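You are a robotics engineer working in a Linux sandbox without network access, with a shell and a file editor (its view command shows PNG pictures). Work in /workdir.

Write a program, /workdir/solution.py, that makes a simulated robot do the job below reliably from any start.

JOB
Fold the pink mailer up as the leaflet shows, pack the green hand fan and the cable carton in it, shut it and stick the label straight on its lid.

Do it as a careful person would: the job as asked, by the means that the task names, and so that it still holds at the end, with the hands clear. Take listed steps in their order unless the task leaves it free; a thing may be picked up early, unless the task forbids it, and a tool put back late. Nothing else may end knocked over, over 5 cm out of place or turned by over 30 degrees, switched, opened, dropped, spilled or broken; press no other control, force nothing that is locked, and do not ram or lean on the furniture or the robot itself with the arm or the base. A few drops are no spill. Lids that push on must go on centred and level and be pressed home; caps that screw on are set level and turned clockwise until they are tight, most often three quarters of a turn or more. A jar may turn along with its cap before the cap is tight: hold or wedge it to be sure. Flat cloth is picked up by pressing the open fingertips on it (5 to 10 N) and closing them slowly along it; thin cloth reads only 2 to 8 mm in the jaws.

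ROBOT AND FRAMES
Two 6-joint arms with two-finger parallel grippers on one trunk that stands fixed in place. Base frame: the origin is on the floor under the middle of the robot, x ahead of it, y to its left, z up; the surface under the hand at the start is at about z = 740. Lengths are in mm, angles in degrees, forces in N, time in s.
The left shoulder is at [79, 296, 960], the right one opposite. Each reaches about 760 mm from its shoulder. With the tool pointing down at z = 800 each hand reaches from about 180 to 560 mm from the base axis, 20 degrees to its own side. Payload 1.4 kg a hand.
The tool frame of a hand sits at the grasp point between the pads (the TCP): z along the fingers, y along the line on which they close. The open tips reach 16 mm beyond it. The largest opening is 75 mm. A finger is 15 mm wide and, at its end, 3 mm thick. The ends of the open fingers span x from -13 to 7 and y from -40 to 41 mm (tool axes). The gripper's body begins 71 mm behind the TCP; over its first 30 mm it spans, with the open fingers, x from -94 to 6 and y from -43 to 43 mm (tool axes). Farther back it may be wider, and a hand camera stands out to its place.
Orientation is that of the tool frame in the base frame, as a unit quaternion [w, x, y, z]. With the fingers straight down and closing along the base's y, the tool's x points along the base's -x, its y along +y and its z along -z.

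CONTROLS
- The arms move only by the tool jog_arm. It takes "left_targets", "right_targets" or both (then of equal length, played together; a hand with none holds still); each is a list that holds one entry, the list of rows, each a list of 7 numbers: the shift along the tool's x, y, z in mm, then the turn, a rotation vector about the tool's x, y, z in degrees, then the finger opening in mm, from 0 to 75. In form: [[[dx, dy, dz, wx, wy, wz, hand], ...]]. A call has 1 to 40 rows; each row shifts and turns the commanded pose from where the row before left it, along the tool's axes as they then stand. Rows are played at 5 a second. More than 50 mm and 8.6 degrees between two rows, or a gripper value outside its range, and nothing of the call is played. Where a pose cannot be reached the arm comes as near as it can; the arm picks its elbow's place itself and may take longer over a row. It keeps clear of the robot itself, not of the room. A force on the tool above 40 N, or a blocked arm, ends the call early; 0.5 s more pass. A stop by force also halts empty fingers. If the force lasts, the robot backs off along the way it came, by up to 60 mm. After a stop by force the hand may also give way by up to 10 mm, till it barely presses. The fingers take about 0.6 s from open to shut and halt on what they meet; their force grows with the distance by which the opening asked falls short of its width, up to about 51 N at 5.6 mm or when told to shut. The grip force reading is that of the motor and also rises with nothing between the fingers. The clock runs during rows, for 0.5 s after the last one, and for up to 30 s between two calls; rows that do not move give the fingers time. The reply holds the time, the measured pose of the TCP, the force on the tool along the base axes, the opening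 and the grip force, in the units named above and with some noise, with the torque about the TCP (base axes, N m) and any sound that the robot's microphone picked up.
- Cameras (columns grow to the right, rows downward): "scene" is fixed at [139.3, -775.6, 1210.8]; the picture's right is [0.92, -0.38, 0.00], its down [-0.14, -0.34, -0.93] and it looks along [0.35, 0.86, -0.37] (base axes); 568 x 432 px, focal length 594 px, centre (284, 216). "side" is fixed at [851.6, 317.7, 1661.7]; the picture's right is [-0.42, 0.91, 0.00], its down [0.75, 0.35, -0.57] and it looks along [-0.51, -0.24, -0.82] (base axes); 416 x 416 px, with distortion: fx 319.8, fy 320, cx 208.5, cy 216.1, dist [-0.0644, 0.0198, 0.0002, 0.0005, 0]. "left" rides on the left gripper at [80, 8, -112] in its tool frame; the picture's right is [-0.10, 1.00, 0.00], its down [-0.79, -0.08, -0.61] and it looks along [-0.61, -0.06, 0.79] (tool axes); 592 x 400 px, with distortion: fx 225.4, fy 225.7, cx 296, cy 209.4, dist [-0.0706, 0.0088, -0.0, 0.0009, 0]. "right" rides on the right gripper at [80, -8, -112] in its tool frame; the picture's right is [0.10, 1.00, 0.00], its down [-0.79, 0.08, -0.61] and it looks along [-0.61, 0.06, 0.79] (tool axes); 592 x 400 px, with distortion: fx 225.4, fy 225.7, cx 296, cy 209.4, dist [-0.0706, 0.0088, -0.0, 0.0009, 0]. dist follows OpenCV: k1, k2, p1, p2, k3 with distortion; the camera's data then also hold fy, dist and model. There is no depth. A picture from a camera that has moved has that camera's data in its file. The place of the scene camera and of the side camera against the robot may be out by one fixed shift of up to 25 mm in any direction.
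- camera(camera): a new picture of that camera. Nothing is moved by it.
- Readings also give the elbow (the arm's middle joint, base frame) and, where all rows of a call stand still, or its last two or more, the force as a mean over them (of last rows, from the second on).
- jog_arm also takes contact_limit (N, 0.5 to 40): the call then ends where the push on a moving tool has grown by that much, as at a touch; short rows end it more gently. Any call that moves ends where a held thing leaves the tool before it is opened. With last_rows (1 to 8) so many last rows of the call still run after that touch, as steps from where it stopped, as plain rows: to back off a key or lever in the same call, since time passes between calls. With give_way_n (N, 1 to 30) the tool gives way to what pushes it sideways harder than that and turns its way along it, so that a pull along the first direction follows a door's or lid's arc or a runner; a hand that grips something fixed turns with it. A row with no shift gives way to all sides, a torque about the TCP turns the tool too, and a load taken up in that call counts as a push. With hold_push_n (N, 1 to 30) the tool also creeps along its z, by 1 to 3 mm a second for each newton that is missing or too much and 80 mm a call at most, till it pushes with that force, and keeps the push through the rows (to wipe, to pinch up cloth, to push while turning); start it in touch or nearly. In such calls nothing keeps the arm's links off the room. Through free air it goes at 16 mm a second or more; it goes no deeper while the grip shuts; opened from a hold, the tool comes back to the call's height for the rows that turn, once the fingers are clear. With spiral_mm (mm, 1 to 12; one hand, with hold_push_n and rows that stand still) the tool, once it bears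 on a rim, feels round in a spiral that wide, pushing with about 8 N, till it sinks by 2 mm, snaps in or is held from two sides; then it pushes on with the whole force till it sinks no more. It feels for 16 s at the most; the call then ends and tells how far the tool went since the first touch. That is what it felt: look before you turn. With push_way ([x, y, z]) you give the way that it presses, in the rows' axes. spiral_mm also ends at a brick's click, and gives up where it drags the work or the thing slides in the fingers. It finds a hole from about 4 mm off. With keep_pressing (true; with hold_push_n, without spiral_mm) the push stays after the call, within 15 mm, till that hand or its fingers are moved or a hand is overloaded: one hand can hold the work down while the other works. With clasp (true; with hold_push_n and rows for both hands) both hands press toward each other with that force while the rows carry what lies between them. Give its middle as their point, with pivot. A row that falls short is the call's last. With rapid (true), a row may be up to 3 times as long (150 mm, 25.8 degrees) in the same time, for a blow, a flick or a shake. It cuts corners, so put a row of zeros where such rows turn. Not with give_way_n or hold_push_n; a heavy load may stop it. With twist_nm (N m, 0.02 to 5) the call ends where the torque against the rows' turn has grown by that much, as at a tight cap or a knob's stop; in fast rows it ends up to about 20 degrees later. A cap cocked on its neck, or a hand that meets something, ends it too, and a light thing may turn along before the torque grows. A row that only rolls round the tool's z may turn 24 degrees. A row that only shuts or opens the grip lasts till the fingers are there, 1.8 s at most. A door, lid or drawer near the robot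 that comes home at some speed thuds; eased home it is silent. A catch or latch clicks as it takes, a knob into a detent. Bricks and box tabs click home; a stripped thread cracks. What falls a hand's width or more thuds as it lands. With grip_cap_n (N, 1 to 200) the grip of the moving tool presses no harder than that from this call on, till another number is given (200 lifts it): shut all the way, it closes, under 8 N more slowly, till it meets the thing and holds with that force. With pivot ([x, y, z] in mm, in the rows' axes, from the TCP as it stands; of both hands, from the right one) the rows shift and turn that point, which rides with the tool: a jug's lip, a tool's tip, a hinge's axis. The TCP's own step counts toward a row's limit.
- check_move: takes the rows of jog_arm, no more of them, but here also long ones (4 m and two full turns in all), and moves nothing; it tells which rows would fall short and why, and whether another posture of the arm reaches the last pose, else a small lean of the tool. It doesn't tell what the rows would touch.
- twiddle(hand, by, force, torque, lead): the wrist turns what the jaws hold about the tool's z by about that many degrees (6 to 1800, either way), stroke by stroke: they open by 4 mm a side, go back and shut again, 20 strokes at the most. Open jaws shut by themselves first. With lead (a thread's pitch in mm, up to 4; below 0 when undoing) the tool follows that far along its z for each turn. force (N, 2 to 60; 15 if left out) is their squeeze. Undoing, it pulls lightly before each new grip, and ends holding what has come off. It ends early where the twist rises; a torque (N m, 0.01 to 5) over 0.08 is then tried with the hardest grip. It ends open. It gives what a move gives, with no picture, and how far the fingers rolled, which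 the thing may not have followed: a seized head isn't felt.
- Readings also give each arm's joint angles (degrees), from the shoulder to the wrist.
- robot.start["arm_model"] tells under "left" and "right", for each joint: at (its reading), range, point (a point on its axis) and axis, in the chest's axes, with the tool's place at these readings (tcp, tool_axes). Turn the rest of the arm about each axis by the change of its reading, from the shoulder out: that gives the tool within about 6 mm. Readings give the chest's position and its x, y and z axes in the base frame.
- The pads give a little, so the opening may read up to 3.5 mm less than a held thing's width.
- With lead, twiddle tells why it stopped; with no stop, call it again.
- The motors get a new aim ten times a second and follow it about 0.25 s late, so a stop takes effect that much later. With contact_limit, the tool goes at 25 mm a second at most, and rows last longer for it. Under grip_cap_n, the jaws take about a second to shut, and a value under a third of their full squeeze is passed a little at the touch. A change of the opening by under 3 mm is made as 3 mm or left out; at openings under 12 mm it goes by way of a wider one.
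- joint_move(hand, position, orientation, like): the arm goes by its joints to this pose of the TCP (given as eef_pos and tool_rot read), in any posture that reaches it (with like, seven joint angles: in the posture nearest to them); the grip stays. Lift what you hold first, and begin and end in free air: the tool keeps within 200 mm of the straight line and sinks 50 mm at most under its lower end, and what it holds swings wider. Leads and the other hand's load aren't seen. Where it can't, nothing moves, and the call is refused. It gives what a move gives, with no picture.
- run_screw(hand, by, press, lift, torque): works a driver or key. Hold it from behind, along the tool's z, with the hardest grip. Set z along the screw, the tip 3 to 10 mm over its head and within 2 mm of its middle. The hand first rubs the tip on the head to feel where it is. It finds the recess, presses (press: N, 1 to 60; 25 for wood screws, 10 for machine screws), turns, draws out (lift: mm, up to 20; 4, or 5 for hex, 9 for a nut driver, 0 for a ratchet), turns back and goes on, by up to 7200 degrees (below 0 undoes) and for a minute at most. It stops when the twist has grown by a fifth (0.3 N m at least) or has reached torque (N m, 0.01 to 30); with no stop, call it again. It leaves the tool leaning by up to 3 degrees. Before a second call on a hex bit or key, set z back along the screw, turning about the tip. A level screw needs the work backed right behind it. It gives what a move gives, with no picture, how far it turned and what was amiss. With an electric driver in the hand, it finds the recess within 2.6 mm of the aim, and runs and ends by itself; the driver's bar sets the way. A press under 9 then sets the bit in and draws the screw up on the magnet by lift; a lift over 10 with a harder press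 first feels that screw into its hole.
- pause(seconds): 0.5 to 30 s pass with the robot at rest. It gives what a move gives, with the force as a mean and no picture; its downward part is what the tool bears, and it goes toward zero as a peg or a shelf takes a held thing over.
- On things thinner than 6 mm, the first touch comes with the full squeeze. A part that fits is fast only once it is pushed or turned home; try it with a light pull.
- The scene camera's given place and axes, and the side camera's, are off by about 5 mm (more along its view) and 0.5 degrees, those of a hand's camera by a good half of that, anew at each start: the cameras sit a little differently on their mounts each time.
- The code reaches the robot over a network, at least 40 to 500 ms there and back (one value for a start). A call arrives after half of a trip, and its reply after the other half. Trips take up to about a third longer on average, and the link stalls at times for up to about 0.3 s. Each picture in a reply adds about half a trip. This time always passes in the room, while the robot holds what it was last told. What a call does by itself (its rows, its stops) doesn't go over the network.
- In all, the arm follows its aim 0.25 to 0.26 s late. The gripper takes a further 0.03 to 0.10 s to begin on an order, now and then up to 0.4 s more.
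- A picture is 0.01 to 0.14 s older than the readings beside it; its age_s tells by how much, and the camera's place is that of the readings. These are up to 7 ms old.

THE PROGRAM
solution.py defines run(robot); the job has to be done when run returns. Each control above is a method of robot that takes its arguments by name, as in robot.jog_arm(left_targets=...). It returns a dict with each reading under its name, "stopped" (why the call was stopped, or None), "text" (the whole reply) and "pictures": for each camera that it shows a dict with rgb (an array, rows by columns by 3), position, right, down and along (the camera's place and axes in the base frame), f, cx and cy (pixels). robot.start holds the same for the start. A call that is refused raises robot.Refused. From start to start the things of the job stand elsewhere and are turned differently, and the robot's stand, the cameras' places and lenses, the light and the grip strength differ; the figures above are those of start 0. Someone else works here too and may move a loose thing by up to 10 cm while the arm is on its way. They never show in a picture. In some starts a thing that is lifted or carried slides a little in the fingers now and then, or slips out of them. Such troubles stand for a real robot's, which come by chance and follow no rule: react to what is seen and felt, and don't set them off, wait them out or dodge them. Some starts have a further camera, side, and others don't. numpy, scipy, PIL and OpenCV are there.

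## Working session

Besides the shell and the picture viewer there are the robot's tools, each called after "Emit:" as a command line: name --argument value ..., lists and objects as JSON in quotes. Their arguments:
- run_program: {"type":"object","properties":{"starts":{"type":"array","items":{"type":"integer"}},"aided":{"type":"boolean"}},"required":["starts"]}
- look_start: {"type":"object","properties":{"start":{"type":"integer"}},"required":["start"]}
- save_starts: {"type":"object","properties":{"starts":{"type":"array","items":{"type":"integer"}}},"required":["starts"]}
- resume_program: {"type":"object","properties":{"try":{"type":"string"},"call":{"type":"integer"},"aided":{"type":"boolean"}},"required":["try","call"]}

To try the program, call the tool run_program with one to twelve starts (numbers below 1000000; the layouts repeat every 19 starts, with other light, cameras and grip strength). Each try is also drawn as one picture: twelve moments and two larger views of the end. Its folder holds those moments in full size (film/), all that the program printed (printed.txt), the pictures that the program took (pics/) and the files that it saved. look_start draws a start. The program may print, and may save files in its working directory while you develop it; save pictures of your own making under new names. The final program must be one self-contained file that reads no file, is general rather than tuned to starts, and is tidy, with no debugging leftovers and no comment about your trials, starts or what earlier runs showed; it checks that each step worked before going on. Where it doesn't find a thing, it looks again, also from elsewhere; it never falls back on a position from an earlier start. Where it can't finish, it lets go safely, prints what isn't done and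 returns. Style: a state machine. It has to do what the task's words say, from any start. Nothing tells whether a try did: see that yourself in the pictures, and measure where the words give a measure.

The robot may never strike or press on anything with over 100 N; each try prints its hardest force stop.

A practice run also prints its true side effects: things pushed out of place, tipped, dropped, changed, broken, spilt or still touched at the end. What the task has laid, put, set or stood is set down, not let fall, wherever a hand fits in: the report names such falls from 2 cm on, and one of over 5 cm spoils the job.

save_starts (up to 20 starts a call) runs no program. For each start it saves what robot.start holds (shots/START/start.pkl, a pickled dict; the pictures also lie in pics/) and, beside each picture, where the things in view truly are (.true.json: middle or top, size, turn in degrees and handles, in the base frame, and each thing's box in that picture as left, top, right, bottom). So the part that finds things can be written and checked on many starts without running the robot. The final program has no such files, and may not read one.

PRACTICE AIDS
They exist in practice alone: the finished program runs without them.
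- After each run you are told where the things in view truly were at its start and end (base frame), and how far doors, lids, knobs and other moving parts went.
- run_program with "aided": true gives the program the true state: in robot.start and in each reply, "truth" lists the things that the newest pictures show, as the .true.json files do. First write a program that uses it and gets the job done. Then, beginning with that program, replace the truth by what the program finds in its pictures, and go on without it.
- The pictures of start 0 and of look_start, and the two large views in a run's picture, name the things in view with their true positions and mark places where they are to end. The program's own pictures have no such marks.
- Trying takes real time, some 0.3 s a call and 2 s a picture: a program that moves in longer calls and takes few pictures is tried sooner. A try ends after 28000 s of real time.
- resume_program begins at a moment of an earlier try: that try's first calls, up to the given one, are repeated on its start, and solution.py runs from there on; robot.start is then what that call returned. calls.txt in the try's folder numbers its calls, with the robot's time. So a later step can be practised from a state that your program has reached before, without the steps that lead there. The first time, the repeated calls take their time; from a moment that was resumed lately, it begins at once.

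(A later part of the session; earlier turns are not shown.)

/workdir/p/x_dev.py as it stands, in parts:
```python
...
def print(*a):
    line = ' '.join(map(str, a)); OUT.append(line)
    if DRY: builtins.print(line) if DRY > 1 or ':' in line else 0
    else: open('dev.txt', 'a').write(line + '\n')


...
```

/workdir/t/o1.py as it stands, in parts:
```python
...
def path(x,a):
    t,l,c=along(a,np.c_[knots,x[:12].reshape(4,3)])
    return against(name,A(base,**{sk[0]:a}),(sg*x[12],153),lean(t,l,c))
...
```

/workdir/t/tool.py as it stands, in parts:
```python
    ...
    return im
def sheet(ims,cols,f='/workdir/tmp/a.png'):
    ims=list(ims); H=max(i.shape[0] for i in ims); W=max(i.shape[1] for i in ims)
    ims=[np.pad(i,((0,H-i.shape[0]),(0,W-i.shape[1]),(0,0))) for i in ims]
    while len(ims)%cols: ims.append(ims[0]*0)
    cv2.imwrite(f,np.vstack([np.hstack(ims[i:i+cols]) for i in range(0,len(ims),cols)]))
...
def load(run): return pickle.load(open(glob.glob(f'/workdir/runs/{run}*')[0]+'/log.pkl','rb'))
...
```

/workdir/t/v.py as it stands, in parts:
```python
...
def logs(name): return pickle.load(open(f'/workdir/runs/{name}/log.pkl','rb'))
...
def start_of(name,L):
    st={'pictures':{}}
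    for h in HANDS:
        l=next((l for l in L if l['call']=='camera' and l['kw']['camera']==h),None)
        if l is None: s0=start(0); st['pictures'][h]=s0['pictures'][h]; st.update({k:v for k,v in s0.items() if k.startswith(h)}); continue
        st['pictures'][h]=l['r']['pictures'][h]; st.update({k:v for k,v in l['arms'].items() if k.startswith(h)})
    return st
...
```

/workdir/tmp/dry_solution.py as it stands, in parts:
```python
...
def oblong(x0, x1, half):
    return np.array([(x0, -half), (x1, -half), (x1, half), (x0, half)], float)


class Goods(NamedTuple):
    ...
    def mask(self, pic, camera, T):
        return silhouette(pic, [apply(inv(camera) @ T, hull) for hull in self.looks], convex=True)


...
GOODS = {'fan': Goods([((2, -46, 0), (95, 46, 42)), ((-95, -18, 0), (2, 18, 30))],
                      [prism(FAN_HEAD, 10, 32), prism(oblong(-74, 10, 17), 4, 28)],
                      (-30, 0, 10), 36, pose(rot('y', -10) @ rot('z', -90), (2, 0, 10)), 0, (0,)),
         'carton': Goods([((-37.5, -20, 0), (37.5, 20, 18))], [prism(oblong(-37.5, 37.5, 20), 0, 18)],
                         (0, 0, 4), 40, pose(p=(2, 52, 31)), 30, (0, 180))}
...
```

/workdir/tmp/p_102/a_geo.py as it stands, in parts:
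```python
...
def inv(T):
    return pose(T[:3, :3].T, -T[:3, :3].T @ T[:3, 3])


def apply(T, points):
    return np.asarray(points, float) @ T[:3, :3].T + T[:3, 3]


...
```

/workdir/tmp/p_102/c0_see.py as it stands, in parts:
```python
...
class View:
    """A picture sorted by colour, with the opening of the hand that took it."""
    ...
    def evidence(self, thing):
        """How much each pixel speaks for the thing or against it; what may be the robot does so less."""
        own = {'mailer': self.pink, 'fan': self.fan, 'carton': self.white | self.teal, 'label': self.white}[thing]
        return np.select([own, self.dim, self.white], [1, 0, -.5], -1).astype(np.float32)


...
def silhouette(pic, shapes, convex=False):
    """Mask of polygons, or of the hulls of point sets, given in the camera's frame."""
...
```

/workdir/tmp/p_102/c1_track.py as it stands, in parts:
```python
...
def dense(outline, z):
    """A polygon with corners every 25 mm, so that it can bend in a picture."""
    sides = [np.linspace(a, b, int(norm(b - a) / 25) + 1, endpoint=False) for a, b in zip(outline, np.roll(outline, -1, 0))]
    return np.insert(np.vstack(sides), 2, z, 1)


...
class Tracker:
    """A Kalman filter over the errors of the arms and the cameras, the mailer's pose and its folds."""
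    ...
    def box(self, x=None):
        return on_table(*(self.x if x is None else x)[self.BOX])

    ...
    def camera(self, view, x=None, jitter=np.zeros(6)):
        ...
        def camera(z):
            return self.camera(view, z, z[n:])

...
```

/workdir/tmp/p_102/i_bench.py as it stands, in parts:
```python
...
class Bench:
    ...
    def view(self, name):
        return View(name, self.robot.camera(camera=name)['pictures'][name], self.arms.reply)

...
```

```bash
cd /workdir/t; cat > rescue.py <<'E'
import pickle,glob,sys
for f in sorted(glob.glob('/workdir/runs/102_*/log.pkl')):
    try: pickle.load(open(f,'rb')); print(f,'ok'); continue
    except Exception: pass
    u=pickle._Unpickler(open(f,'rb'))
    try: u.load()
    except Exception as e: pass
    L=max(([x for x in s if isinstance(x,dict) and 'stack' in x and 'job' in x] for s in [*u.metastack,u.stack]),key=len)
    print(f,len(L),L[-1]['stack']); pickle.dump(L,open(f,'wb'))
E
python3 rescue.py; df -h /workdir | tail -1; python3 tr.py 102:96 97 103 Lwin,back right;  python3 tr.py 102:96 203 216 Rout,Rtop,Rinn;  python3 tr.py 102:96 254 259 Rout,Rtop,Rinn; python3 tr.py 102:101 298 311 Rout,Rtop,Rinn; python3 tr.py 102:101 148 155 Lwin,back
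```

```text
/workdir/runs/102_start100/log.pkl 361 ['state', 'peel_label', 'follow', 'play']
/workdir/runs/102_start101/log.pkl 493 ['state', 'peel_label', 'follow', 'play']
/workdir/runs/102_start103/log.pkl ok
/workdir/runs/102_start104/log.pkl 361 ['state', 'peel_label', 'follow', 'play']
/workdir/runs/102_start105/log.pkl 373 ['state', 'peel_label', 'follow', 'play']
/workdir/runs/102_start106/log.pkl 384 ['state', 'peel_label', 'follow', 'play']
/workdir/runs/102_start111/log.pkl 343 ['state', 'peel_label', 'follow', 'play']
/workdir/runs/102_start112/log.pkl 364 ['state', 'peel_label', 'follow', 'play']
/workdir/runs/102_start95/log.pkl 324 ['state', 'peel_label', 'follow', 'play']
/workdir/runs/102_start96/log.pkl 452 ['state', 'peel_label', 'follow', 'play']
/workdir/runs/102_start98/log.pkl 342 ['state', 'peel_label', 'follow', 'play']
/workdir/runs/102_start99/log.pkl 337 ['state', 'peel_label', 'follow', 'play']
/dev/vda        252G   11G   71G  14% /
98 do       Lwin=25 back=0 | r tip[ 10 -31  -1] aim[-49 -74 -49] w0.0 F[ 0  0 23] box340,-11,-1
99 goto     Lwin=25 back=0 | r tip[ 10 -31   0] aim[-49 -74 -49] w0.0 F[ 1  0 21] box340,-11,-1
101 do       Lwin=33 back=0 | r tip[ 10 -30   0] aim[-49 -73 -49] w0.0 F[-1  0 22] box340,-11,-1
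102 do       Lwin=44 back=0 | r tip[ 21 -25   6] aim[ 21 -25   6] w10.0 F[0 1 1] box340,-11,-1
203 goto     Rout=-0 Rtop=1 Rinn=-0 | r tip[ -10 -257   24] aim[   0 -253   32] w49.6 F[1 0 0] box392,98,-1
205 do       Rout=0 Rtop=1 Rinn=-0 | r tip[  -8 -239    6] aim[   4 -204   10] w50.3 F[-1 -7  6] box392,98,-1
206 do       Rout=0 Rtop=1 Rinn=-0 | r tip[  -8 -239    7] aim[   5 -202   19] w50.3 F[-2 -7  2] box392,98,-1
207 do       Rout=1 Rtop=1 Rinn=-0 | r tip[  -8 -238    9] aim[   5 -201   25] w50.3 F[-1 -7  0] box392,98,-1
208 do       Rout=3 Rtop=25 Rinn=15 | r tip[  -8 -220   60] aim[   2 -192   71] w50.0 F[ 0 -3  1] box392,98,-1
209 do       Rout=-0 Rtop=8 Rinn=2 | r tip[  -8 -255   54] aim[   0 -252   62] w49.6 F[ 0  0 -1] box392,98,-1
213 goto     Rout=-0 Rtop=8 Rinn=2 | r tip[ -16 -288   24] aim[  -8 -284   28] w0.0 F[0 0 0] box392,98,-1
215 do       Rout=-0 Rtop=8 Rinn=2 | r tip[ -13 -275    5] aim[ -13 -275    5] w0.0 F[1 0 0] box392,98,-1
254 goto     Rout=0? Rtop=8 Rinn=2 | l tip[-21 164  24] aim[-25 158  28] w0.0 F[1 0 1] box392,98,-1
256 do       Rout=0 Rtop=8 Rinn=2 | l tip[-22 168   2] aim[-41 185 -33] w0.0 F[-2  0 22] box392,98,-1
257 goto     Rout=0 Rtop=8 Rinn=2 | r tip[  -8 -285   29] aim[  -8 -284   28] w0.0 F[0 1 0] box392,98,-1
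259 do       Rout=91 Rtop=26 Rinn=13 | r tip[ -7 -88 112] aim[ -8 -76 114] w0.0 F[-2 -5  0] box393,98,-1
298 goto     Rout=-0 Rtop=1 Rinn=0 | r tip[  -7 -257   26] aim[   0 -253   32] w50.2 F[2 0 0] box372,7,-1
300 do       Rout=0 Rtop=1 Rinn=0 | r tip[  -5 -239    7] aim[  -1 -207    8] w50.5 F[ 0 -7  6] box372,7,-1
301 do       Rout=0 Rtop=1 Rinn=0 | r tip[  -5 -239    7] aim[   0 -206   15] w50.5 F[-2 -5  1] box372,7,-1
302 do       Rout=0 Rtop=1 Rinn=0 | r tip[  -6 -239    9] aim[   0 -206   22] w50.8 F[ 0 -7 -1] box372,7,-1
303 do       Rout=3 Rtop=29 Rinn=15 | r tip[  -6 -216   64] aim[   1 -194   71] w50.5 F[ 0 -4  2] box372,7,-1
304 do       Rout=-0 Rtop=10 Rinn=1 | r tip[  -7 -256   56] aim[   0 -252   62] w50.2 F[ 0  0 -1] box372,7,-1
308 goto     Rout=-0 Rtop=10 Rinn=1 | r tip[ -14 -288   24] aim[  -8 -284   28] w0.0 F[0 1 0] box372,7,-1
310 do       Rout=0 Rtop=10 Rinn=1 | r tip[ -13 -279    6] aim[ -13 -279    6] w0.0 F[0 0 0] box372,7,-1
149 goto     Lwin=22? back=-0 | r tip[ 15 -31  30] aim[ 15 -30  28] w0.0 F[ 0 -1  0] box312,8,1
151 do       Lwin=22? back=-0 | r tip[ 10 -33  -2] aim[-46 -78 -47] w0.0 F[ 1  1 22] box312,8,1
152 goto     Lwin=22 back=0 | l tip[204 175  38] aim[205 172  39] w40.0 F[-2 -1  0] box312,8,1
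154 do       Lwin=22 back=-0 | l tip[207 146  18] aim[207 146  18] w40.0 F[ 0  0 -1] box313,8,1
```

View /workdir/runs/102_start100/film.png

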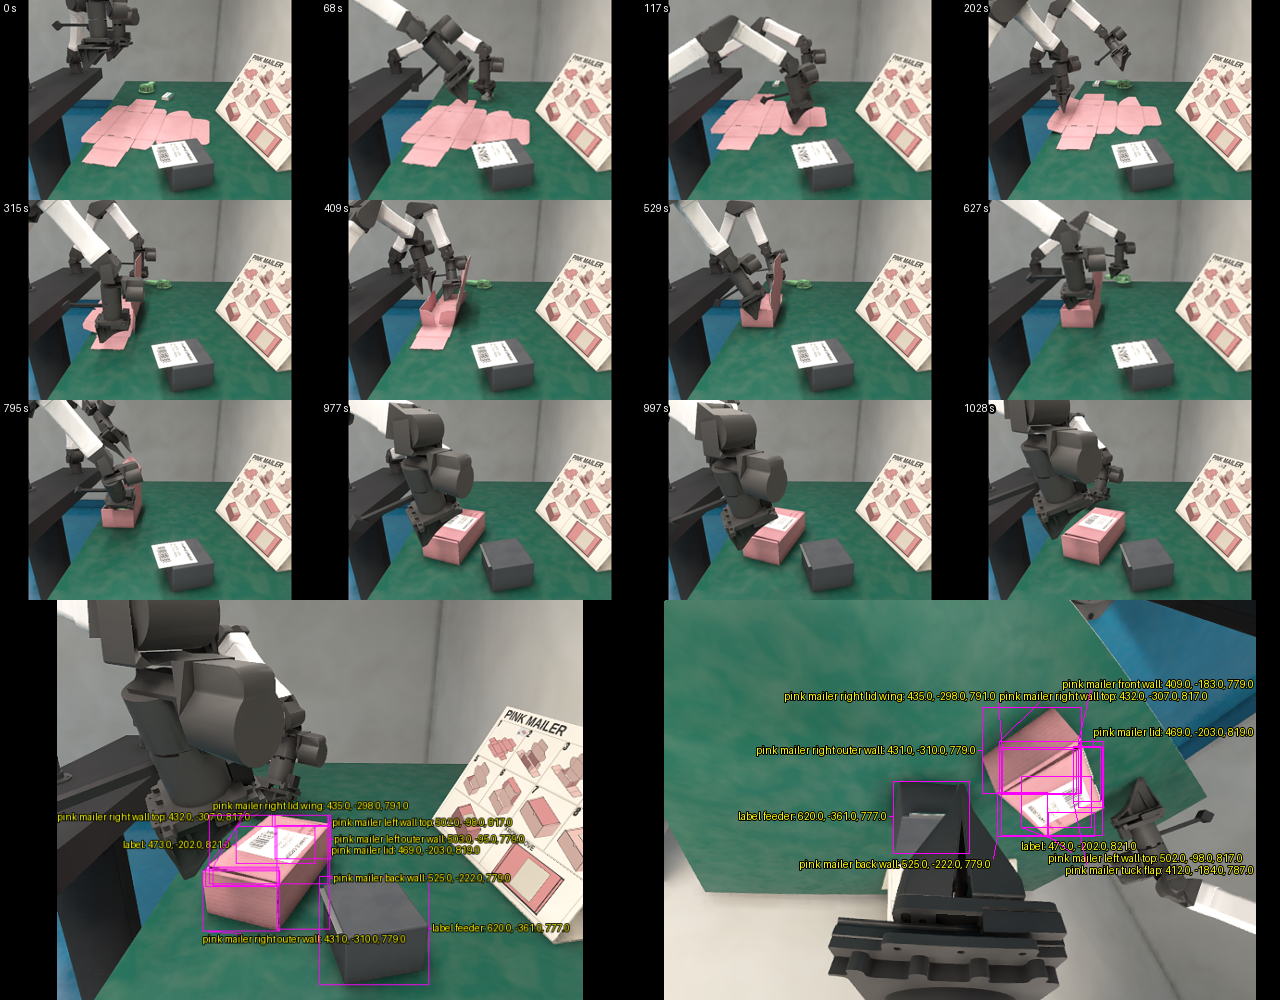

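```bash
cd /workdir/t; cat > hb.py <<'E'
from v import *
import glob,sys
for d in sorted(glob.glob('/workdir/runs/102_start*'))+sorted(glob.glob('/workdir/runs/100_start*'))[:4]:
    name=d.split('/')[-1]; L=logs(name); out=[]
    for l in L:
        if 'raise_back_wall' in l['stack'] and 'swing_lid' in l['stack'] and l['call']=='jog_arm':
            r=l['r']; out.append(f"{r['right_width']:.1f}/{r['right_grasp_force']:.0f}/F{np.round(r['right_ft_force']).astype(int)}")
    print(name,*out)
E
python3 hb.py; python3 - <<'E'
import sys; sys.path.insert(0,'/workdir/t')
from v import *
L=logs('102_start96')
for l in L:
    if l['n'] in (101,102): print(l['kw'].keys(), l['r']['text'])
E
cat prep.py
```

```text
102_start100 0.0/40/F[ 0 -1 23] 0.0/40/F[ 0 -1 23] 0.0/40/F[-1  0 24] 0.0/41/F[ 0 -1 23] 0.0/40/F[ 0  0 23]
102_start101 0.0/40/F[ 1  2 22] 0.0/39/F[1 0 0] 0.0/40/F[ 0 -1 25] 0.0/40/F[ 0  0 25] 0.0/40/F[ 0  0 25] 0.0/40/F[ 1  0 26] 0.0/40/F[-1  0 24]
102_start103 0.0/38/F[ 0  2 21] 0.0/38/F[ 0  2 22] 0.0/38/F[ 0  2 22] 0.0/37/F[ 0  1 22] 0.0/38/F[-2  2 21]
102_start104 0.0/35/F[ 0  1 22] 0.0/36/F[ 0  1 22] 0.0/36/F[-1  1 22] 0.0/36/F[ 0  1 22] 0.0/36/F[ 0  1 22]
102_start105 0.0/42/F[-1  0 22] 0.0/41/F[ 0  1 22] 0.0/40/F[-1  0 23] 0.0/41/F[ 0 -1 22] 0.0/41/F[-1  0 22]
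102_start106 0.0/40/F[-1 -1 25] 0.0/40/F[-1 -2 25] 0.0/40/F[-1 -1 24] 0.0/40/F[-2 -1 25] 0.0/40/F[-2 -1 24]
102_start111 0.0/39/F[ 0  0 23] 0.0/39/F[-1  0 24] 0.0/39/F[ 0  0 23] 0.0/40/F[ 0  0 23] 0.0/39/F[-1  0 24]
102_start112 0.0/41/F[ 0  0 23] 0.0/41/F[ 0 -1 23] 0.0/41/F[ 0  0 24] 0.0/41/F[ 0 -1 23] 0.0/42/F[-1  0 22]
102_start95 0.0/37/F[-2 -1 24] 0.0/36/F[-2 -1 25] 0.0/37/F[-1 -1 26] 0.0/37/F[ 0 -1 25] 0.0/36/F[-2 -1 24]
102_start96 0.0/36/F[ 1  0 21] 0.0/35/F[-1  0 22] 10.0/0/F[0 1 1] 0.0/0/F[ 2  0 25] 0.0/0/F[ 2  0 25] 0.0/0/F[ 1  0 24] 0.0/0/F[ 2  0 25] 0.0/0/F[ 0  2 24]
102_start98 0.0/45/F[ 0  0 24] 0.0/45/F[-1 -1 24] 0.0/46/F[-1 -1 24] 0.0/46/F[ 0 -1 24] 0.0/46/F[ 0 -1 23]
102_start99 0.0/41/F[ 0  1 23] 0.0/41/F[-1  0 23] 0.0/41/F[ 0  0 23] 0.0/41/F[-1  1 22] 0.0/40/F[-1  2 22]
100_start76 0.0/39/F[ 0 -1 21] 0.0/39/F[-2 -1 21] 0.0/39/F[-2 -1 21] 0.0/38/F[ 0 -1 21] 0.0/38/F[-2  0 20] 0.0/38/F[-1  0 20]
100_start78 0.0/38/F[ 1  1 18] 0.0/37/F[ 0  1 18] 0.0/38/F[ 0  2 18] 0.0/37/F[ 0  1 19] 0.0/37/F[ 0  2 18] 0.0/37/F[ 0  0 18]
100_start79 0.0/46/F[ 0  0 20] 0.0/46/F[-1  0 20] 0.0/46/F[ 0  0 20] 0.0/46/F[ 0  0 21] 0.0/45/F[-1  0 20] 0.0/45/F[ 0 -1 20]
100_start82 0.0/43/F[ 0  0 19] 0.0/42/F[-1  0 19] 0.0/42/F[ 0  1 19] 0.0/42/F[-1  0 19] 0.0/43/F[-1  0 19] 0.0/42/F[-1  1 19]
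dict_keys(['left_targets']) time_s: 177.3
left_eef_pos: [546.6, 117.4, 784.8]
left_tool_rot: [0.045, -0.025, 0.913, -0.404]
left_ft_force: [3.7, 0.4, -0.5]
left_wrist_torque: [-0.05, -0.02, -0.06]
left_width: 39.8
left_grasp_force: 0.2
left_joint angles: [6.3, 66.9, 0.0, 58.5, 39.4, 43.9, 15.9]
left_elbow: [320.9, 270.8, 1063.2]
right_eef_pos: [344.6, -42.7, 756.3]
right_tool_rot: [0.136, -0.664, 0.734, -0.046]
right_ft_force: [-1.2, -0.5, 22.1]
right_wrist_torque: [-0.05, -0.12, 0.01]
right_width: 0.0
right_grasp_force: 35.0
right_joint angles: [49.0, 36.5, 0.0, 112.5, 16.1, 97.0, -36.1]
right_elbow: [176.1, -166.1, 1172.1]
left joints allow a turn about the tool's z of: [140.0, -100.0]
chest position: [-0.2, -0.0, 960.1]
chest axes: [[1.0, 0.0, 0.0003], [0.0, 1.0, -0.0001], [-0.0003, 0.0001, 1.0]]
dict_keys(['left_targets', 'grip_cap_n']) time_s: 180.3
left_eef_pos: [548.3, 126.8, 782.3]
left_tool_rot: [0.045, -0.023, 0.912, -0.407]
left_ft_force: [-1.6, 0.0, 0.7]
left_mean force: [0.53, 0.03, -0.26]
left_wrist_torque: [-0.01, 0.01, 0.04]
left_width: 2.0
left_grasp_force: 45.0
left_joint angles: [5.2, 67.9, 0.0, 57.4, 40.6, 43.3, 14.1]
left_elbow: [322.8, 276.1, 1060.1]
right_eef_pos: [354.5, -37.9, 762.5]
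right_tool_rot: [0.158, -0.663, 0.73, -0.057]
right_ft_force: [0.5, 0.7, 0.7]
right_mean force: [-0.63, 0.29, 22.02]
right_wrist_torque: [-0.01, -0.05, 0.02]
right_width: 10.0
right_grasp_force: 0.1
right_joint angles: [49.1, 36.0, 0.0, 112.3, 14.4, 98.6, -36.6]
right_elbow: [175.0, -167.9, 1174.0]
left joints allow a turn about the tool's z of: [130.0, -100.0]
chest position: [-0.0, -0.1, 960.1]
chest axes: [[1.0, 0.0, 0.0], [0.0, 1.0, 0.0], [0.0, 0.0, 1.0]]
stops so far: 1, the hardest at 40 N
stopped in row 11 (right hand): the force on the tool passed its limit at 40 N (the readings are from after the stop); the commanded pose is now the measured one
"usage: prep.py run:start:n ...: make resume snapshots (n = any call; job state from the last state start)"
from v import *
for arg in sys.argv[1:]:
    run,st,n=arg.split(':'); n=int(n); name=f'{run}_start{st}'; L=logs(name); S=pickle.load(open(f'/workdir/runs/{name}/snaps.pkl','rb'))
    k=max(k for k in S if k<=n); d=S[k]; l=next(l for l in L if l['n']==n)
    if k<n:
        nxt=next((m for m in L if m['n']>n),l); d['tracker']['x']=nxt['x'] if l['call']=='camera' else l['x']; d['tracker']['locked']=l['locked']
        P=[m['P'] for m in L if m['n']<=n and m['P'] is not None]
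        if P: d['tracker']['P']=P[-1]
        d['arms']['aim']=l['aim']; d['arms']['reply']=l['arms'] if l['call']=='camera' else {a:b for a,b in l['r'].items() if a!='pictures'}
        for m in L:
            for h in HANDS:
                if m['n']<=n and h+'_targets' in m['kw']: d['arms']['grip'][h]=m['kw'][h+'_targets'][0][-1][-1]
        if 'job' in l: d['job'].update(l['job'])
        d['spy'].update(n=n,ang=l['ang'],tbox=l['tbox'],things=l['things'])
    r=l['r']; d['key']=np.array(next(iter(r['pictures'].values()))['position'] if l['call']=='camera' else [*r['left_eef_pos'],*r['right_eef_pos']])
    pickle.dump(d,open(f'/workdir/tmp/snaps/{run}_{st}_{n}.pkl','wb')); print(arg,d['state'],k,l['call'],'CALL',l.get('number',n))
```

```bash
cd /workdir/t; python3 tr.py 102:101 167 197 back,lid right; python3 tr.py 102:101 184 193 back,lid left;  python3 tr.py 102:101 228 236 back,lid right; python3 tr.py 102:101 228 236 back,lid left; grep -h -A3 "== crease_back" ../runs/102_*/dev.txt | grep "check back" | cut -c1-120; grep -h "== crease_back" ../runs/102_*/dev.txt | sed 's/.*back=/back=/' | cut -c1-100
```

```text
167 goto     back=-0 lid=0? | r tip[  6 -34  24] aim[ 15 -30  28] w0.0 F[-1 -1  0] box313,8,1
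169 do       back=-0 lid=0? | r tip[  2 -35  -2] aim[-47 -78 -47] w0.0 F[ 0  0 24] box313,8,1
170 goto     back=-0 lid=0 | r tip[  2 -35  -2] aim[-47 -78 -47] w0.0 F[ 0 -1 25] box313,8,1
172 do       back=-0 lid=-0 | r tip[  0 -36  -2] aim[-49 -78 -47] w0.0 F[ 0  0 25] box313,8,1
173 do       back=0 lid=-0 | r tip[  0 -36  -2] aim[-49 -78 -47] w0.0 F[ 0  0 25] box312,8,1
174 do       back=80 lid=4 | r tip[  0 -36  -2] aim[-49 -78 -47] w0.0 F[ 1  0 26] box312,8,2
175 do       back=33 lid=2 | r tip[  0 -36  -2] aim[-49 -78 -47] w0.0 F[-1  0 24] box312,8,2
176 let_go   back=33 lid=2 | r tip[ -7 -43  21] aim[  0 -36  28] w0.0 F[1 0 0] box312,8,2
177 goto     back=33 lid=2 | r tip[  -5 -181   26] aim[   0 -177   28] w0.0 F[0 0 0] box312,8,2
179 do       back=33 lid=2 | r tip[  -7 -184    1] aim[ -22 -210  -28] w0.0 F[ 1  0 23] box312,8,2
180 do       back=33? lid=2? | r tip[  -8 -183    1] aim[ -22 -210  -28] w0.0 F[-1 -1 22] box312,8,2
184 goto     back=31 lid=0 | r tip[  -8 -185    1] aim[ -22 -212  -28] w0.0 F[ 1  0 21] box312,8,2
189 do       back=105 lid=4 | r tip[  -9 -184    2] aim[ -22 -213  -28] w0.0 F[ 1  0 20] box294,10,7
190 do       back=123 lid=0 | r tip[  -9 -184    2] aim[ -22 -213  -28] w0.0 F[ 0  2 19] box293,10,7
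191 do       back=140 lid=1 | r tip[  -9 -184    2] aim[ -22 -213  -28] w0.0 F[ 0  0 22] box293,10,7
192 pause    back=144 lid=1 | r tip[  -9 -184    2] aim[ -22 -213  -28] w0.0 F[ 2  0 20] box293,10,7
193 do       back=82 lid=0 | r tip[  -9 -184    2] aim[ -22 -213  -28] w0.0 F[ 1  0 21] box289,10,8
184 goto     back=31 lid=0 | l tip[243 194  49] aim[242 191  48] w0.0 F[-2  0  1] box312,8,2
189 do       back=105 lid=4 | l tip[15 53 95] aim[ 4 55 88] w0.0 F[0 1 2] box294,10,7
190 do       back=123 lid=0 | l tip[ 2 47 64] aim[12 49 45] w0.0 F[-4  1  8] box293,10,7
191 do       back=140 lid=1 | l tip[-7 49 41] aim[-34  70  12] w0.0 F[ 3 -1 13] box293,10,7
192 pause    back=144 lid=1 | l tip[-11  50  37] aim[-34  70  12] w0.0 F[ 3 -1 10] box293,10,7
193 do       back=82 lid=0 | l tip[139 188 152] aim[139 188 152] w0.0 F[2 1 1] box289,10,8
228 goto     back=81? lid=0? | r tip[  -4 -182   25] aim[   0 -177   28] w0.0 F[0 0 1] box324,9,1
230 do       back=81? lid=0? | r tip[  -7 -185    1] aim[ -23 -211  -30] w0.0 F[ 2 -1 23] box324,9,1
231 goto     back=79 lid=0? | r tip[  -6 -185    1] aim[ -23 -211  -30] w0.0 F[ 2  0 22] box324,9,1
233 do       back=137 lid=0 | r tip[  -6 -184    1] aim[ -23 -210  -30] w0.0 F[ 1  0 21] box324,9,1
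234 do       back=144 lid=0 | r tip[  -6 -184    1] aim[ -23 -210  -30] w0.0 F[ 0  0 20] box324,9,1
235 pause    back=150 lid=0 | r tip[  -6 -184    1] aim[ -23 -210  -30] w0.0 F[ 1  0 21] box324,9,1
236 do       back=88 lid=0? | r tip[  -7 -184    1] aim[ -23 -210  -30] w0.0 F[ 0  0 20] box322,9,1
228 goto     back=81? lid=0? | l tip[ -1 281  35] aim[  2 280  36] w0.0 F[ 1  0 -1] box324,9,1
230 do       back=81? lid=0? | l tip[  0 280  35] aim[  3 278  36] w0.0 F[-1  1  0] box324,9,1
231 goto     back=79 lid=0? | l tip[136 188 155] aim[136 188 153] w0.0 F[-1  0  0] box324,9,1
233 do       back=137 lid=0 | l tip[11 48 53] aim[11 49 44] w0.0 F[-3  3  4] box324,9,1
234 do       back=144 lid=0 | l tip[ 3 49 45] aim[-35  69  10] w0.0 F[ 5 -1 16] box324,9,1
235 pause    back=150 lid=0 | l tip[-2 50 39] aim[-35  69  10] w0.0 F[ 3 -2 11] box324,9,1
236 do       back=88 lid=0? | l tip[139 189 153] aim[139 188 152] w0.0 F[1 0 0] box322,9,1
#125 check back=87/87 lid=1/-0 Lbe=-17/-16 Rbe=-15/-16 box[307.  11.   3.] err[ 6.6 -1.8  0.1]
#154 check back=87/87 lid=1/1 Lbe=-16/-15 Rbe=-17/-15 box[308.  12.   2.] err[ 3.4 -2.4  0.4]
#153 check back=88/88 lid=1/0 Lbe=-17/-17 Rbe=-18/-17 box[310.  11.   2.] err[ 7.3  1.3 -0.1]
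#148 check back=87/88 lid=1/1 Lbe=-16/-15 Rbe=-15/-15 box[320.   9.   1.] err[-1.4  1.4 -0.1]
#113 check back=87/87 lid=1/2 Lbe=-15/-15 Rbe=-15/-15 box[321.   9.   2.] err[-1.9  2.4 -0.2]
#121 check back=87/88 lid=1/1 Lbe=-15/-15 Rbe=-15/-15 box[321.   6.   0.] err[-1.8 -0.9 -0.4]
back=31/32 Lwin=23/23 box[320.  14.   0.] err[-1.1 -5.1  0.2]
back=31/33 Lwin=22/22 box[312.   8.   2.] err[ 2.4  3.8 -0.3]
back=80/81? lid=3/0? Lbe=-4/-5 Lwin=23/22 Rbe=-3/-5 box[289.  10.   8.] err[1.3 1.3 0.4]
back=34/34 Lwin=16/24 box[324.   6.   2.] err[-2.8  3.5 -0.7]
back=32/34 Lwin=25/24 box[307.  11.   3.] err[ 8.9 -1.7 -0.2]
back=32/33 Lwin=22/22 box[309.  12.   2.] err[ 5.1 -3.  -0.1]
back=34/34 Lwin=25/24 box[311.  11.   2.] err[ 8.1  2.  -0.4]
back=34/34 Lwin=16/23 box[321.  16.   1.] err[-0.5 -4.3 -0.2]
back=32/34 Lwin=25/25 box[320.   9.   0.] err[0.2 0.4 0.7]
back=34/34 Lwin=25/24 box[314.  10.   1.] err[ 6.2  0.8 -0. ]
back=31/34 Lwin=25/25 box[338. -13.   0.] err[-17.4  22.9   0.4]
back=32/34 Lwin=25/24 box[322.   9.   1.] err[-1.3  2.2  0.5]
back=33/34 Lwin=24/24 box[322.   6.  -1.] err[-1.3  1.9  0.4]
```

```bash
cd /workdir; sed -n '/== pack/,$p' runs/102_start103/dev.txt | grep -v "NOTE check" | cut -c1-200 | head -40; cat p/g_goods.py; grep -h "^held\|^  put\|^sight\|^in box" runs/102_start9[5689]/dev.txt runs/102_start10[0146]/dev.txt | cut -c1-100 | paste - - - - | head -40
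```

```text
#240 == pack t=569 box[375.  50.   0.] err[-3.9  4.  -1. ]
sight fan 0.85 [-5.  1.]
  weak 249 le51/94
  find 562 502 [0.2 0.9 0.3]
held fan 0.23 [12.  1.] 0
  put fan[-3.  9. 24.] yaw179 tilt4 [372.0, 59.0, 764.0]
in box fan 0.83
   fan[-3.  9. 24.] yaw179 tilt4
sight carton 0.72 [-3.   2.5]
  weak 264 le137/202
held carton 0.08 [ 2. -2.] -2
  put carton[ 3. 51. 41.] yaw179 tilt4 [378.0, 101.0, 781.0]
in box carton 0.19
   carton[ 3. 51. 41.] yaw179 tilt4
pack: the carton is not in the box
  at 269 ['state', 'pack', 'in_box', 'in_box', 'view'] w 0.0 0.0
#273 trouble box[375.  50.   0.] err[-3.5  2.5 -0.5]
  find 651 641 [ 0.   0.5 -0.1]
#281 recovered box[375.  50.   0.] err[-3.7  3.5 -0.7]
#281 == pack t=667 box[375.  50.   0.] err[-3.7  3.5 -0.7]
in box fan 0.6
   fan[-3.  9. 24.] yaw179 tilt4
in box carton 0.23
   carton[ 3. 51. 41.] yaw179 tilt4
match carton [388. 152.  12.] 0.71
match carton [544. 620.   0.] 0.61
match carton [544. 608.   0.] 0.73
match carton [544. 608.   0.] 0.89
match carton [388.  72.   0.] 1.36
park carton [370. 260.] -30 45.84
  NOTE 300 ['the left forearm leant on something, up to 6 N']
sight carton -0.5 [93.  0.]
match carton [444. 148. 144.] 0.61
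match carton [548. 624. 168.] 0.62
match carton [544. 608.   0.] 0.78
match carton [544. 608.   0.] 0.91
match carton [416.  76.   0.] 1.21
pack: the carton has moved
  at 313 ['state', 'pack', 'park', 'pick', 'sight', 'locate', 'view'] w 75.0 0.0
#317 trouble box[383.  51.  -4.] err[-12.6   0.6   3.3]


# ---------------------------------------------------------------- the goods

def prism(outline, low, high):
    return np.array([(x, y, z) for x, y in outline for z in (low, high)], float)


def oblong(x0, x1, half):
    return np.array([(x0, -half), (x1, -half), (x1, half), (x0, half)], float)


class Goods(NamedTuple):
    """A thing to pack, in a frame on the table under its middle with x along it."""
    parts: list
    looks: list
    spot: tuple
    width: float
    packed: np.ndarray
    lean: float
    turns: tuple

    def blocks(self, T):
        return [block(T, *part) for part in self.parts]

    def balls(self):
        balls = []
        for low, high in self.parts:
            r = (high[2] - low[2]) / 2
            axes = [np.linspace(a + .8 * r, b - .8 * r, int((b - a) / r / 1.5) + 1) for a, b in zip(low[:2], high[:2])]
            balls += [(x, y, low[2] + r, r) for x in axes[0] for y in axes[1]]
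        return np.array(balls)

    def grasp(self, camera, tilt, sideways=0):
        """Fingers on both long sides, with the camera toward one end and the tail leaning toward it."""
        return way(np.add(self.spot, (0, 0, abs(sideways) / 2)), rot('x', sideways) @ lean(camera, tilt, camera), self.width + 26)

    def mask(self, pic, camera, T):
        return silhouette(pic, [apply(inv(camera) @ T, hull) for hull in self.looks], convex=True)


FAN_HEAD = rot('z', np.arange(0, 360, 20))[:, :2, 0] * 45 + [48.5, 0]
GOODS = {'fan': Goods([((2, -46, 0), (95, 46, 42)), ((-95, -18, 0), (2, 18, 30))],
                      [prism(FAN_HEAD, 10, 32), prism(oblong(-74, 10, 17), 4, 28)],
                      (-30, 0, 10), 36, pose(rot('y', -10) @ rot('z', -90), (2, 0, 10)), 0, (0,)),
         'carton': Goods([((-37.5, -20, 0), (37.5, 20, 18))], [prism(oblong(-37.5, 37.5, 20), 0, 18)],
                         (0, 0, 4), 40, pose(p=(2, 52, 31)), 30, (0, 180))}
IN_REACH = {hand: (norm(GRID - shoulder(hand)[:2]) < 790) & (GRID[..., 0] > 130) for hand in HANDS}


def find_goods(tracker, views, name):
    """Pose of a thing that lies on the table, or None."""
    goods, where = GOODS[name], IN_REACH['left']
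    height = goods.looks[0][:, 2].max() - 3
    if name == 'carton':
        stripe = tracker.from_above(views, lambda v: v.teal, height) > .1
        where = where & (cv2.dilate(np.uint8(stripe), np.ones((21, 21))) > 0)
    votes = tracker.from_above(views, lambda v: v.evidence(name), height)
    place, share = match_shape(np.where(where, votes, np.minimum(votes, 0)), [hull[::2, :2] for hull in goods.looks],
                               np.arange(0, 360 / len(goods.turns), 12), 30)
    print('match', name, place, round(share, 2))  # dev
    return fit_goods(tracker, views, name, on_table(*place))[0] if share > 1. else None


def fit_goods(tracker, views, name, guess):
    """Pose near a guess where the thing's outline covers the most of its colour, and the share of that colour in it."""
    goods, score = GOODS[name], tracker.scorer(views, name, guess)

    def placed(x):
        return guess @ pose(rot('z', x[2]), (*x[:2], 0))

    x, best = climb(lambda x: score(lambda pic, camera: goods.mask(pic, camera, placed(x))), (0, 0, 0), (8, 8, 8), 5)
    camera = tracker.camera(views[-1])
    return placed(x), cv2.mean(views[-1].evidence(name), goods.mask(views[-1].pic, camera, placed(x)))[0]
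sight fan 0.56 [-1.5  1. ]	held fan 0.55 [0.5 0. ] 2	  put fan[-146.  491.   21.] yaw6 tilt4 [224.0, 456.0, 761.0]	sight fan 0.67 [0. 2.]
sight carton 0.94 [3.5 0. ]	held carton 0.88 [-0.5 -0. ] 1	  put carton[151. 515.   9.] yaw-116 tilt0 [522.0, 454.0, 749.0]	sight carton 0.95 [-1. -3.]
sight fan 0.88 [-1.  0.]	held fan 0.37 [ 3.5 -0. ] 0	  put fan[ 0. -1. 24.] yaw179 tilt4 [368.0, 125.0, 764.0]	in box fan 0.85
sight carton 0.91 [-3.5  3. ]	held carton 0.33 [-3.   3.5] 5	  put carton[25. 46. 35.] yaw179 tilt40 [395.0, 171.0, 775.0]	in box carton 0.39
sight carton 0.8 [ 3. -3.]	held carton 0.28 [0.  1.5] 2	  put carton[-131.  516.    9.] yaw-88 tilt0 [254.0, 442.0, 749.0]	sight carton 0.78 [1. 0.]
sight fan 0.75 [ 5. -1.]	held fan -0.04 [2. 0.] 0	  put fan[121. 586.  21.] yaw-149 tilt4 [508.0, 503.0, 761.0]	sight fan 0.72 [ 1.5 -3. ]
sight fan 0.76 [-40.5 -10.5]	sight fan 0.73 [-2.  0.]	held fan 0.32 [ 8.5 -0. ] 1	  put fan[-5.  8. 24.] yaw178 tilt4 [387.0, 101.0, 764.0]
in box fan 0.78	sight carton 0.79 [23.5 20. ]	in box fan 0.78	sight carton 0.78 [1.5 0. ]
held carton 0.15 [-6.   0.5] 1	  put carton[21. 54. 30.] yaw177 tilt27 [415.0, 146.0, 770.0]	in box carton 0.69	sight fan 0.89 [3.  1.5]
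held fan 0.12 [3. 1.] 0	  put fan[161. 438.  21.] yaw-129 tilt4 [509.0, 497.0, 761.0]	sight fan 0.89 [2.5 0. ]	sight carton 0.91 [-4.5 -2. ]
held carton 0.66 [ 1.5 -0.5] 1	  put carton[-11. 482.   9.] yaw20 tilt0 [332.0, 517.0, 749.0]	sight carton 0.94 [-2.   0.5]	sight fan 0.81 [-6.5  0. ]
held fan 0.38 [7.  2.5] 1	  put fan[-4.  7. 24.] yaw177 tilt4 [371.0, 83.0, 764.0]	in box fan 0.86	sight carton 0.9 [-2.  0.]
held carton 0.52 [3.5 0. ] -1	  put carton[ 3. 50. 41.] yaw-3 tilt4 [379.0, 126.0, 781.0]	in box carton 0.9	sight carton 0.9 [1.5 0. ]
held carton 0.75 [ 1. -0.] 1	  put carton[-83. 563.   9.] yaw-121 tilt0 [605.0, 437.0, 749.0]	sight carton 0.88 [-4.5  1. ]	sight fan 0.85 [4.5 6. ]
held fan 0.25 [3. 1.] 1	  put fan[-238.  518.   21.] yaw-62 tilt4 [448.0, 475.0, 761.0]	sight fan 0.8 [-1.  0.]	sight fan 0.84 [-5.  -1.5]
held fan 0.34 [ 7. -0.] -1	  put fan[-0.  7. 24.] yaw179 tilt4 [371.0, 52.0, 764.0]	in box fan 0.84	sight carton 0.91 [-0.5  1. ]
held carton 0.51 [-4.   0.5] 0	  put carton[ 2. 53. 40.] yaw-180 tilt4 [374.0, 98.0, 780.0]	in box carton 0.9	sight fan 0.77 [0. 2.]
held fan 0.07 [2.5 0.5] 1	  put fan[  2. 521.  21.] yaw-109 tilt4 [506.0, 446.0, 761.0]	sight fan 0.85 [-0.5  0. ]	sight carton 0.85 [-2.5 -1. ]
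held carton 0.79 [-1.   0.5] 1	  put carton[-137.  516.    9.] yaw-80 tilt0 [369.0, 465.0, 749.0]	sight carton 0.93 [-2.   0.5]	sight fan 0.75 [-7.  0.]
held fan 0.27 [4.5 1. ] 1	  put fan[ 3.  4. 24.] yaw179 tilt4 [378.0, 15.0, 764.0]	in box fan 0.68	sight carton 0.87 [0. 4.]
held carton 0.3 [-7.  -0.5] 0	  put carton[12. 52. 40.] yaw-180 tilt4 [388.0, 63.0, 780.0]	in box carton 0.92	sight carton 0.76 [-3.5 -2. ]
held carton 0.32 [ 0.  -0.5] -1	  put carton[200. 387.   9.] yaw-37 tilt0 [588.0, 378.0, 749.0]	sight carton 0.74 [-5.5  0. ]	sight fan 0.52 [1. 6.]
sight fan 0.69 [-2.  2.]	held fan 0.04 [3. 1.] 2	  put fan[103. 493.  21.] yaw-99 tilt4 [446.0, 456.0, 761.0]	sight fan 0.7 [ 0. -4.]
sight fan 0.7 [-3.5  0. ]	held fan 0.27 [39.  3.] 0	  put fan[-5.  7. 24.] yaw-180 tilt4 [367.0, 9.0, 764.0]	in box fan 0.41
sight carton 0.65 [-4.5  0. ]	held carton -0.51 [4.  0.5] 3	  put carton[24. 51. 32.] yaw-3 tilt33 [397.0, 53.0, 772.0]	in box carton 0.29
sight fan 0.88 [6.5 2.5]	held fan 0.29 [3.5 0.5] 0	  put fan[ -9. 507.  21.] yaw-30 tilt4 [242.0, 439.0, 761.0]	sight fan 0.79 [0.5 0. ]
sight carton 0.93 [ 3.  -0.5]	held carton 0.86 [0.5 0. ] -1	  put carton[269. 470.   9.] yaw-121 tilt0 [520.0, 402.0, 749.0]	sight carton 0.94 [ 4.5 -1.5]
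sight fan 0.8 [-7. -2.]	held fan 0.31 [10.  0.] 0	  put fan[-3.  5. 24.] yaw179 tilt4 [362.0, 72.0, 764.0]	in box fan 0.84
sight carton 0.93 [-2.5  3. ]	held carton 0.23 [-4.  0.] 0	  put carton[ 0. 50. 40.] yaw-180 tilt4 [366.0, 117.0, 780.0]	in box carton 0.92
sight fan 0.61 [2. 2.]	held fan 0.1 [3.5 1. ] 1	  put fan[227. 442.  21.] yaw-103 tilt4 [440.0, 457.0, 761.0]	sight fan 0.8 [0.5 0. ]
sight carton 0.96 [ 2. -0.]	sight carton 0.93 [-39.5  38. ]	sight carton 0.94 [ 1.5 -0. ]	held carton 0.8 [-4. -0.] -1
  put carton[376. 348.   9.] yaw48 tilt0 [604.0, 393.0, 749.0]	sight carton 0.96 [ 1.  -2.5]	sight fan 0.84 [-3.5 -1.5]	held fan 0.26 [ 4.5 -1. ] 0
  put fan[-1.  5. 24.] yaw179 tilt4 [365.0, 13.0, 764.0]	in box fan 0.75	sight carton 0.95 [-5. -1.]	held carton 0.07 [-8.  1.] 1
  put carton[ 9. 48. 41.] yaw-3 tilt4 [376.0, 56.0, 781.0]	in box carton 0.95		
```

```bash
cd /workdir/t; cat > ib.py <<'E'
from v import *
import glob,sys,cv2
ims=[]
for d in sorted(glob.glob('/workdir/runs/102_start*')):
    name=d.split('/')[-1]; L=logs(name)
    c=[l for l in L if l['call']=='camera' and l['stack'][-2:]==['in_box','view']]
    l=c[1] if name.endswith('103') else c[-1]; im=l['r']['pictures']['left']['rgb'][40:340,130:450].copy(); cv2.putText(im,name[9:],(5,20),0,.7,(255,255,0),2); ims.append(im)
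cv2.imwrite('/workdir/tmp/a.png',np.vstack([np.hstack(ims[i:i+4]) for i in (0,4,8)])[...,::-1])
E
python3 ib.py; sed -n '/^class View/,/^def /p' ../p/c0_see.py
```

```text
class View:
    """A picture sorted by colour, with the opening of the hand that took it."""

    def __init__(self, name, pic, reply):
        self.name, self.pic = name, pic
        self.width = reply.get(name + '_width')
        rgb = pic['rgb'].astype(np.float32)
        self.pinkness, self.light = rgb[..., 0] - rgb[..., 1], rgb.mean(2)
        smooth = cv2.blur(rgb, (3, 3))
        r, g, b = smooth.transpose(2, 0, 1)
        glaring = (r > 248) & (r - g > 13) & (b - g > 3)
        self.redness = np.maximum((r - g) / (r + g + 20), np.where(glaring, .1, -1))
        pink = (self.redness > .055) & (b > .86 * g)
        green = (g > 1.35 * r) & (g > b) & (b > 1.2 * r) & (g > 35)
        if green.mean() > .02:
            r, g, b = (smooth * TABLE_COLOUR / np.median(smooth[green], 0)).transpose(2, 0, 1)
        self.pink = pink & (r > 70)
        green = (g > 1.17 * r + 2) & ~pink
        self.fan = green & (g > 1.17 * b) & (b < 1.2 * r) & (g > 55)
        self.teal = green & (b > .94 * g) & (b < 1.15 * g) & (g > 1.6 * r) & (g > 60)
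        self.table = green & (b < .94 * g) & ~self.fan
        self.white = (np.minimum(r, b) > 105) & ~green & ~pink
        self.dim = ~(green | self.pink | self.white)

    def evidence(self, thing):
        """How much each pixel speaks for the thing or against it; what may be the robot does so less."""
        own = {'mailer': self.pink, 'fan': self.fan, 'carton': self.white | self.teal, 'label': self.white}[thing]
        return np.select([own, self.dim, self.white], [1, 0, -.5], -1).astype(np.float32)


def camera_pose(pic):
```

View /workdir/tmp/a.png

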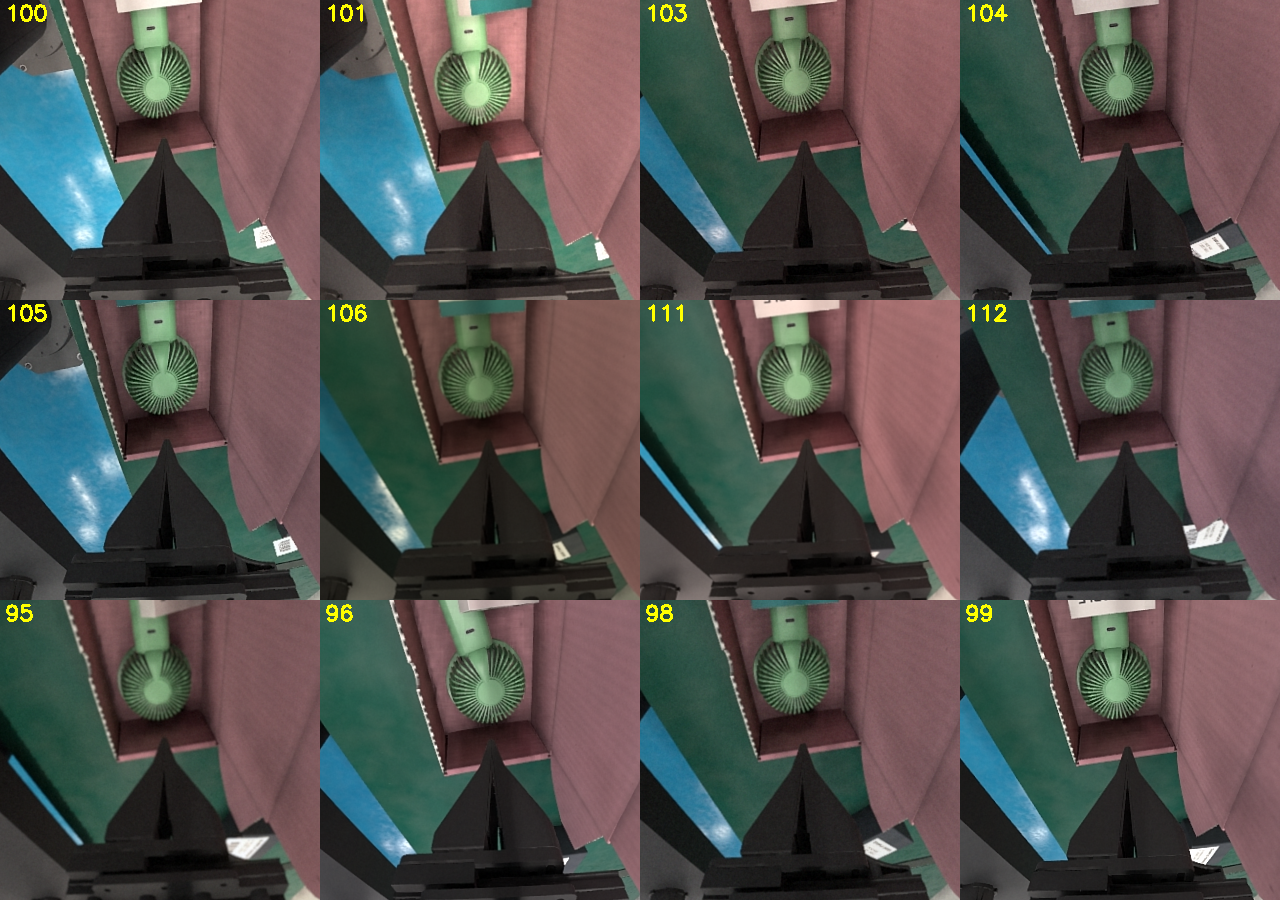

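```bash
cd /workdir/t; cat > ib2.py <<'E'
from v import *
import glob,sys,cv2
exec(''.join(open(f).read() for f in sorted(glob.glob('/workdir/p/[a-k]*_*.py'))))
ims=[]
for d in sorted(glob.glob('/workdir/runs/102_start*'))+sorted(glob.glob('/workdir/runs/100_start*')):
    name=d.split('/')[-1]; L=logs(name); t=Tracker(start_of(name,L))
    c=[l for l in L if l['call']=='camera' and l['stack'][-2:]==['in_box','view']]; out=[]
    for l in c[:3]:
        nxt=next(m for m in L if m['n']>l['n']); t.x=nxt['x']; view=View('left',l['r']['pictures']['left'],l['arms']); camera=t.camera(view); box=t.box()
        opening=silhouette(view.pic,[apply(inv(camera)@box,dense(oblong(-56,56,102),70))])>0
        card=np.median(view.redness[opening&view.pink]); pale=(view.redness<.55*card)&~view.fan&(view.light>50)&opening
        pale=cv2.morphologyEx(np.uint8(pale),cv2.MORPH_OPEN,np.ones((9,9)))>0
        g=GOODS['carton']; area=g.mask(view.pic,camera,box@g.packed).sum()
        out.append(f"{card:.2f} old {(view.evidence('carton')>0)[opening].sum()/area:.2f} new {pale.sum()/area:.2f}")
        if name[-3:] in('103','101','t95') and len(ims)<6 and len(out)<3:
            im=view.pic['rgb'].copy(); im[pale]=im[pale]//2+[0,0,120]; im[~opening]//=2; ims.append(im[:260,130:450])
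    print(name,' | '.join(out))
cv2.imwrite('/workdir/tmp/a.png',np.vstack([np.hstack(ims[i:i+3]) for i in (0,3)])[...,::-1])
E
python3 ib2.py
```

```text
102_start100 0.17 old 0.16 new 0.09 | 0.17 old 0.92 new 0.97
102_start101 0.19 old 0.67 new 0.53 | 0.18 old 0.29 new 0.77
102_start103 0.20 old 0.00 new 0.00 | 0.19 old 0.19 new 0.95 | 0.19 old 0.25 new 0.97
102_start104 0.17 old 0.01 new 0.00 | 0.17 old 0.92 new 0.96
102_start105 0.15 old 0.00 new 0.00 | 0.15 old 0.76 new 0.89
102_start106 0.16 old 0.02 new 0.00 | 0.16 old 0.95 new 1.03
102_start111 0.19 old 0.00 new 0.00 | 0.18 old 0.60 new 1.00
102_start112 0.15 old 0.00 new 0.00 | 0.15 old 0.97 new 1.08
102_start95 0.17 old 0.01 new 0.00 | 0.16 old 0.39 new 0.77
102_start96 0.16 old 0.02 new 0.00 | 0.16 old 0.01 new 0.00 | 0.16 old 0.69 new 0.71
102_start98 0.16 old 0.00 new 0.00 | 0.16 old 0.90 new 1.01
102_start99 0.16 old 0.00 new 0.00 | 0.16 old 0.90 new 0.91
100_start76 
100_start78 0.13 old 0.02 new 0.00 | 0.13 old 0.85 new 0.95
100_start79 0.15 old 0.00 new 0.00 | 0.15 old 0.88 new 0.98
100_start82 
100_start83 0.14 old 0.00 new 0.00 | 0.14 old 0.80 new 0.90
100_start85 0.15 old 0.01 new 0.00 | 0.15 old 0.94 new 1.00
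100_start86 0.17 old 0.00 new 0.00 | 0.17 old 1.01 new 1.08
100_start88 0.16 old 0.02 new 0.00 | 0.16 old 0.89 new 0.97
100_start89 
100_start90 0.17 old 0.01 new 0.00 | 0.16 old 0.87 new 0.99
100_start91 0.17 old 0.00 new 0.00 | 0.17 old 0.83 new 0.91
100_start94 0.18 old 0.00 new 0.00 | 0.18 old 0.75 new 1.04
```

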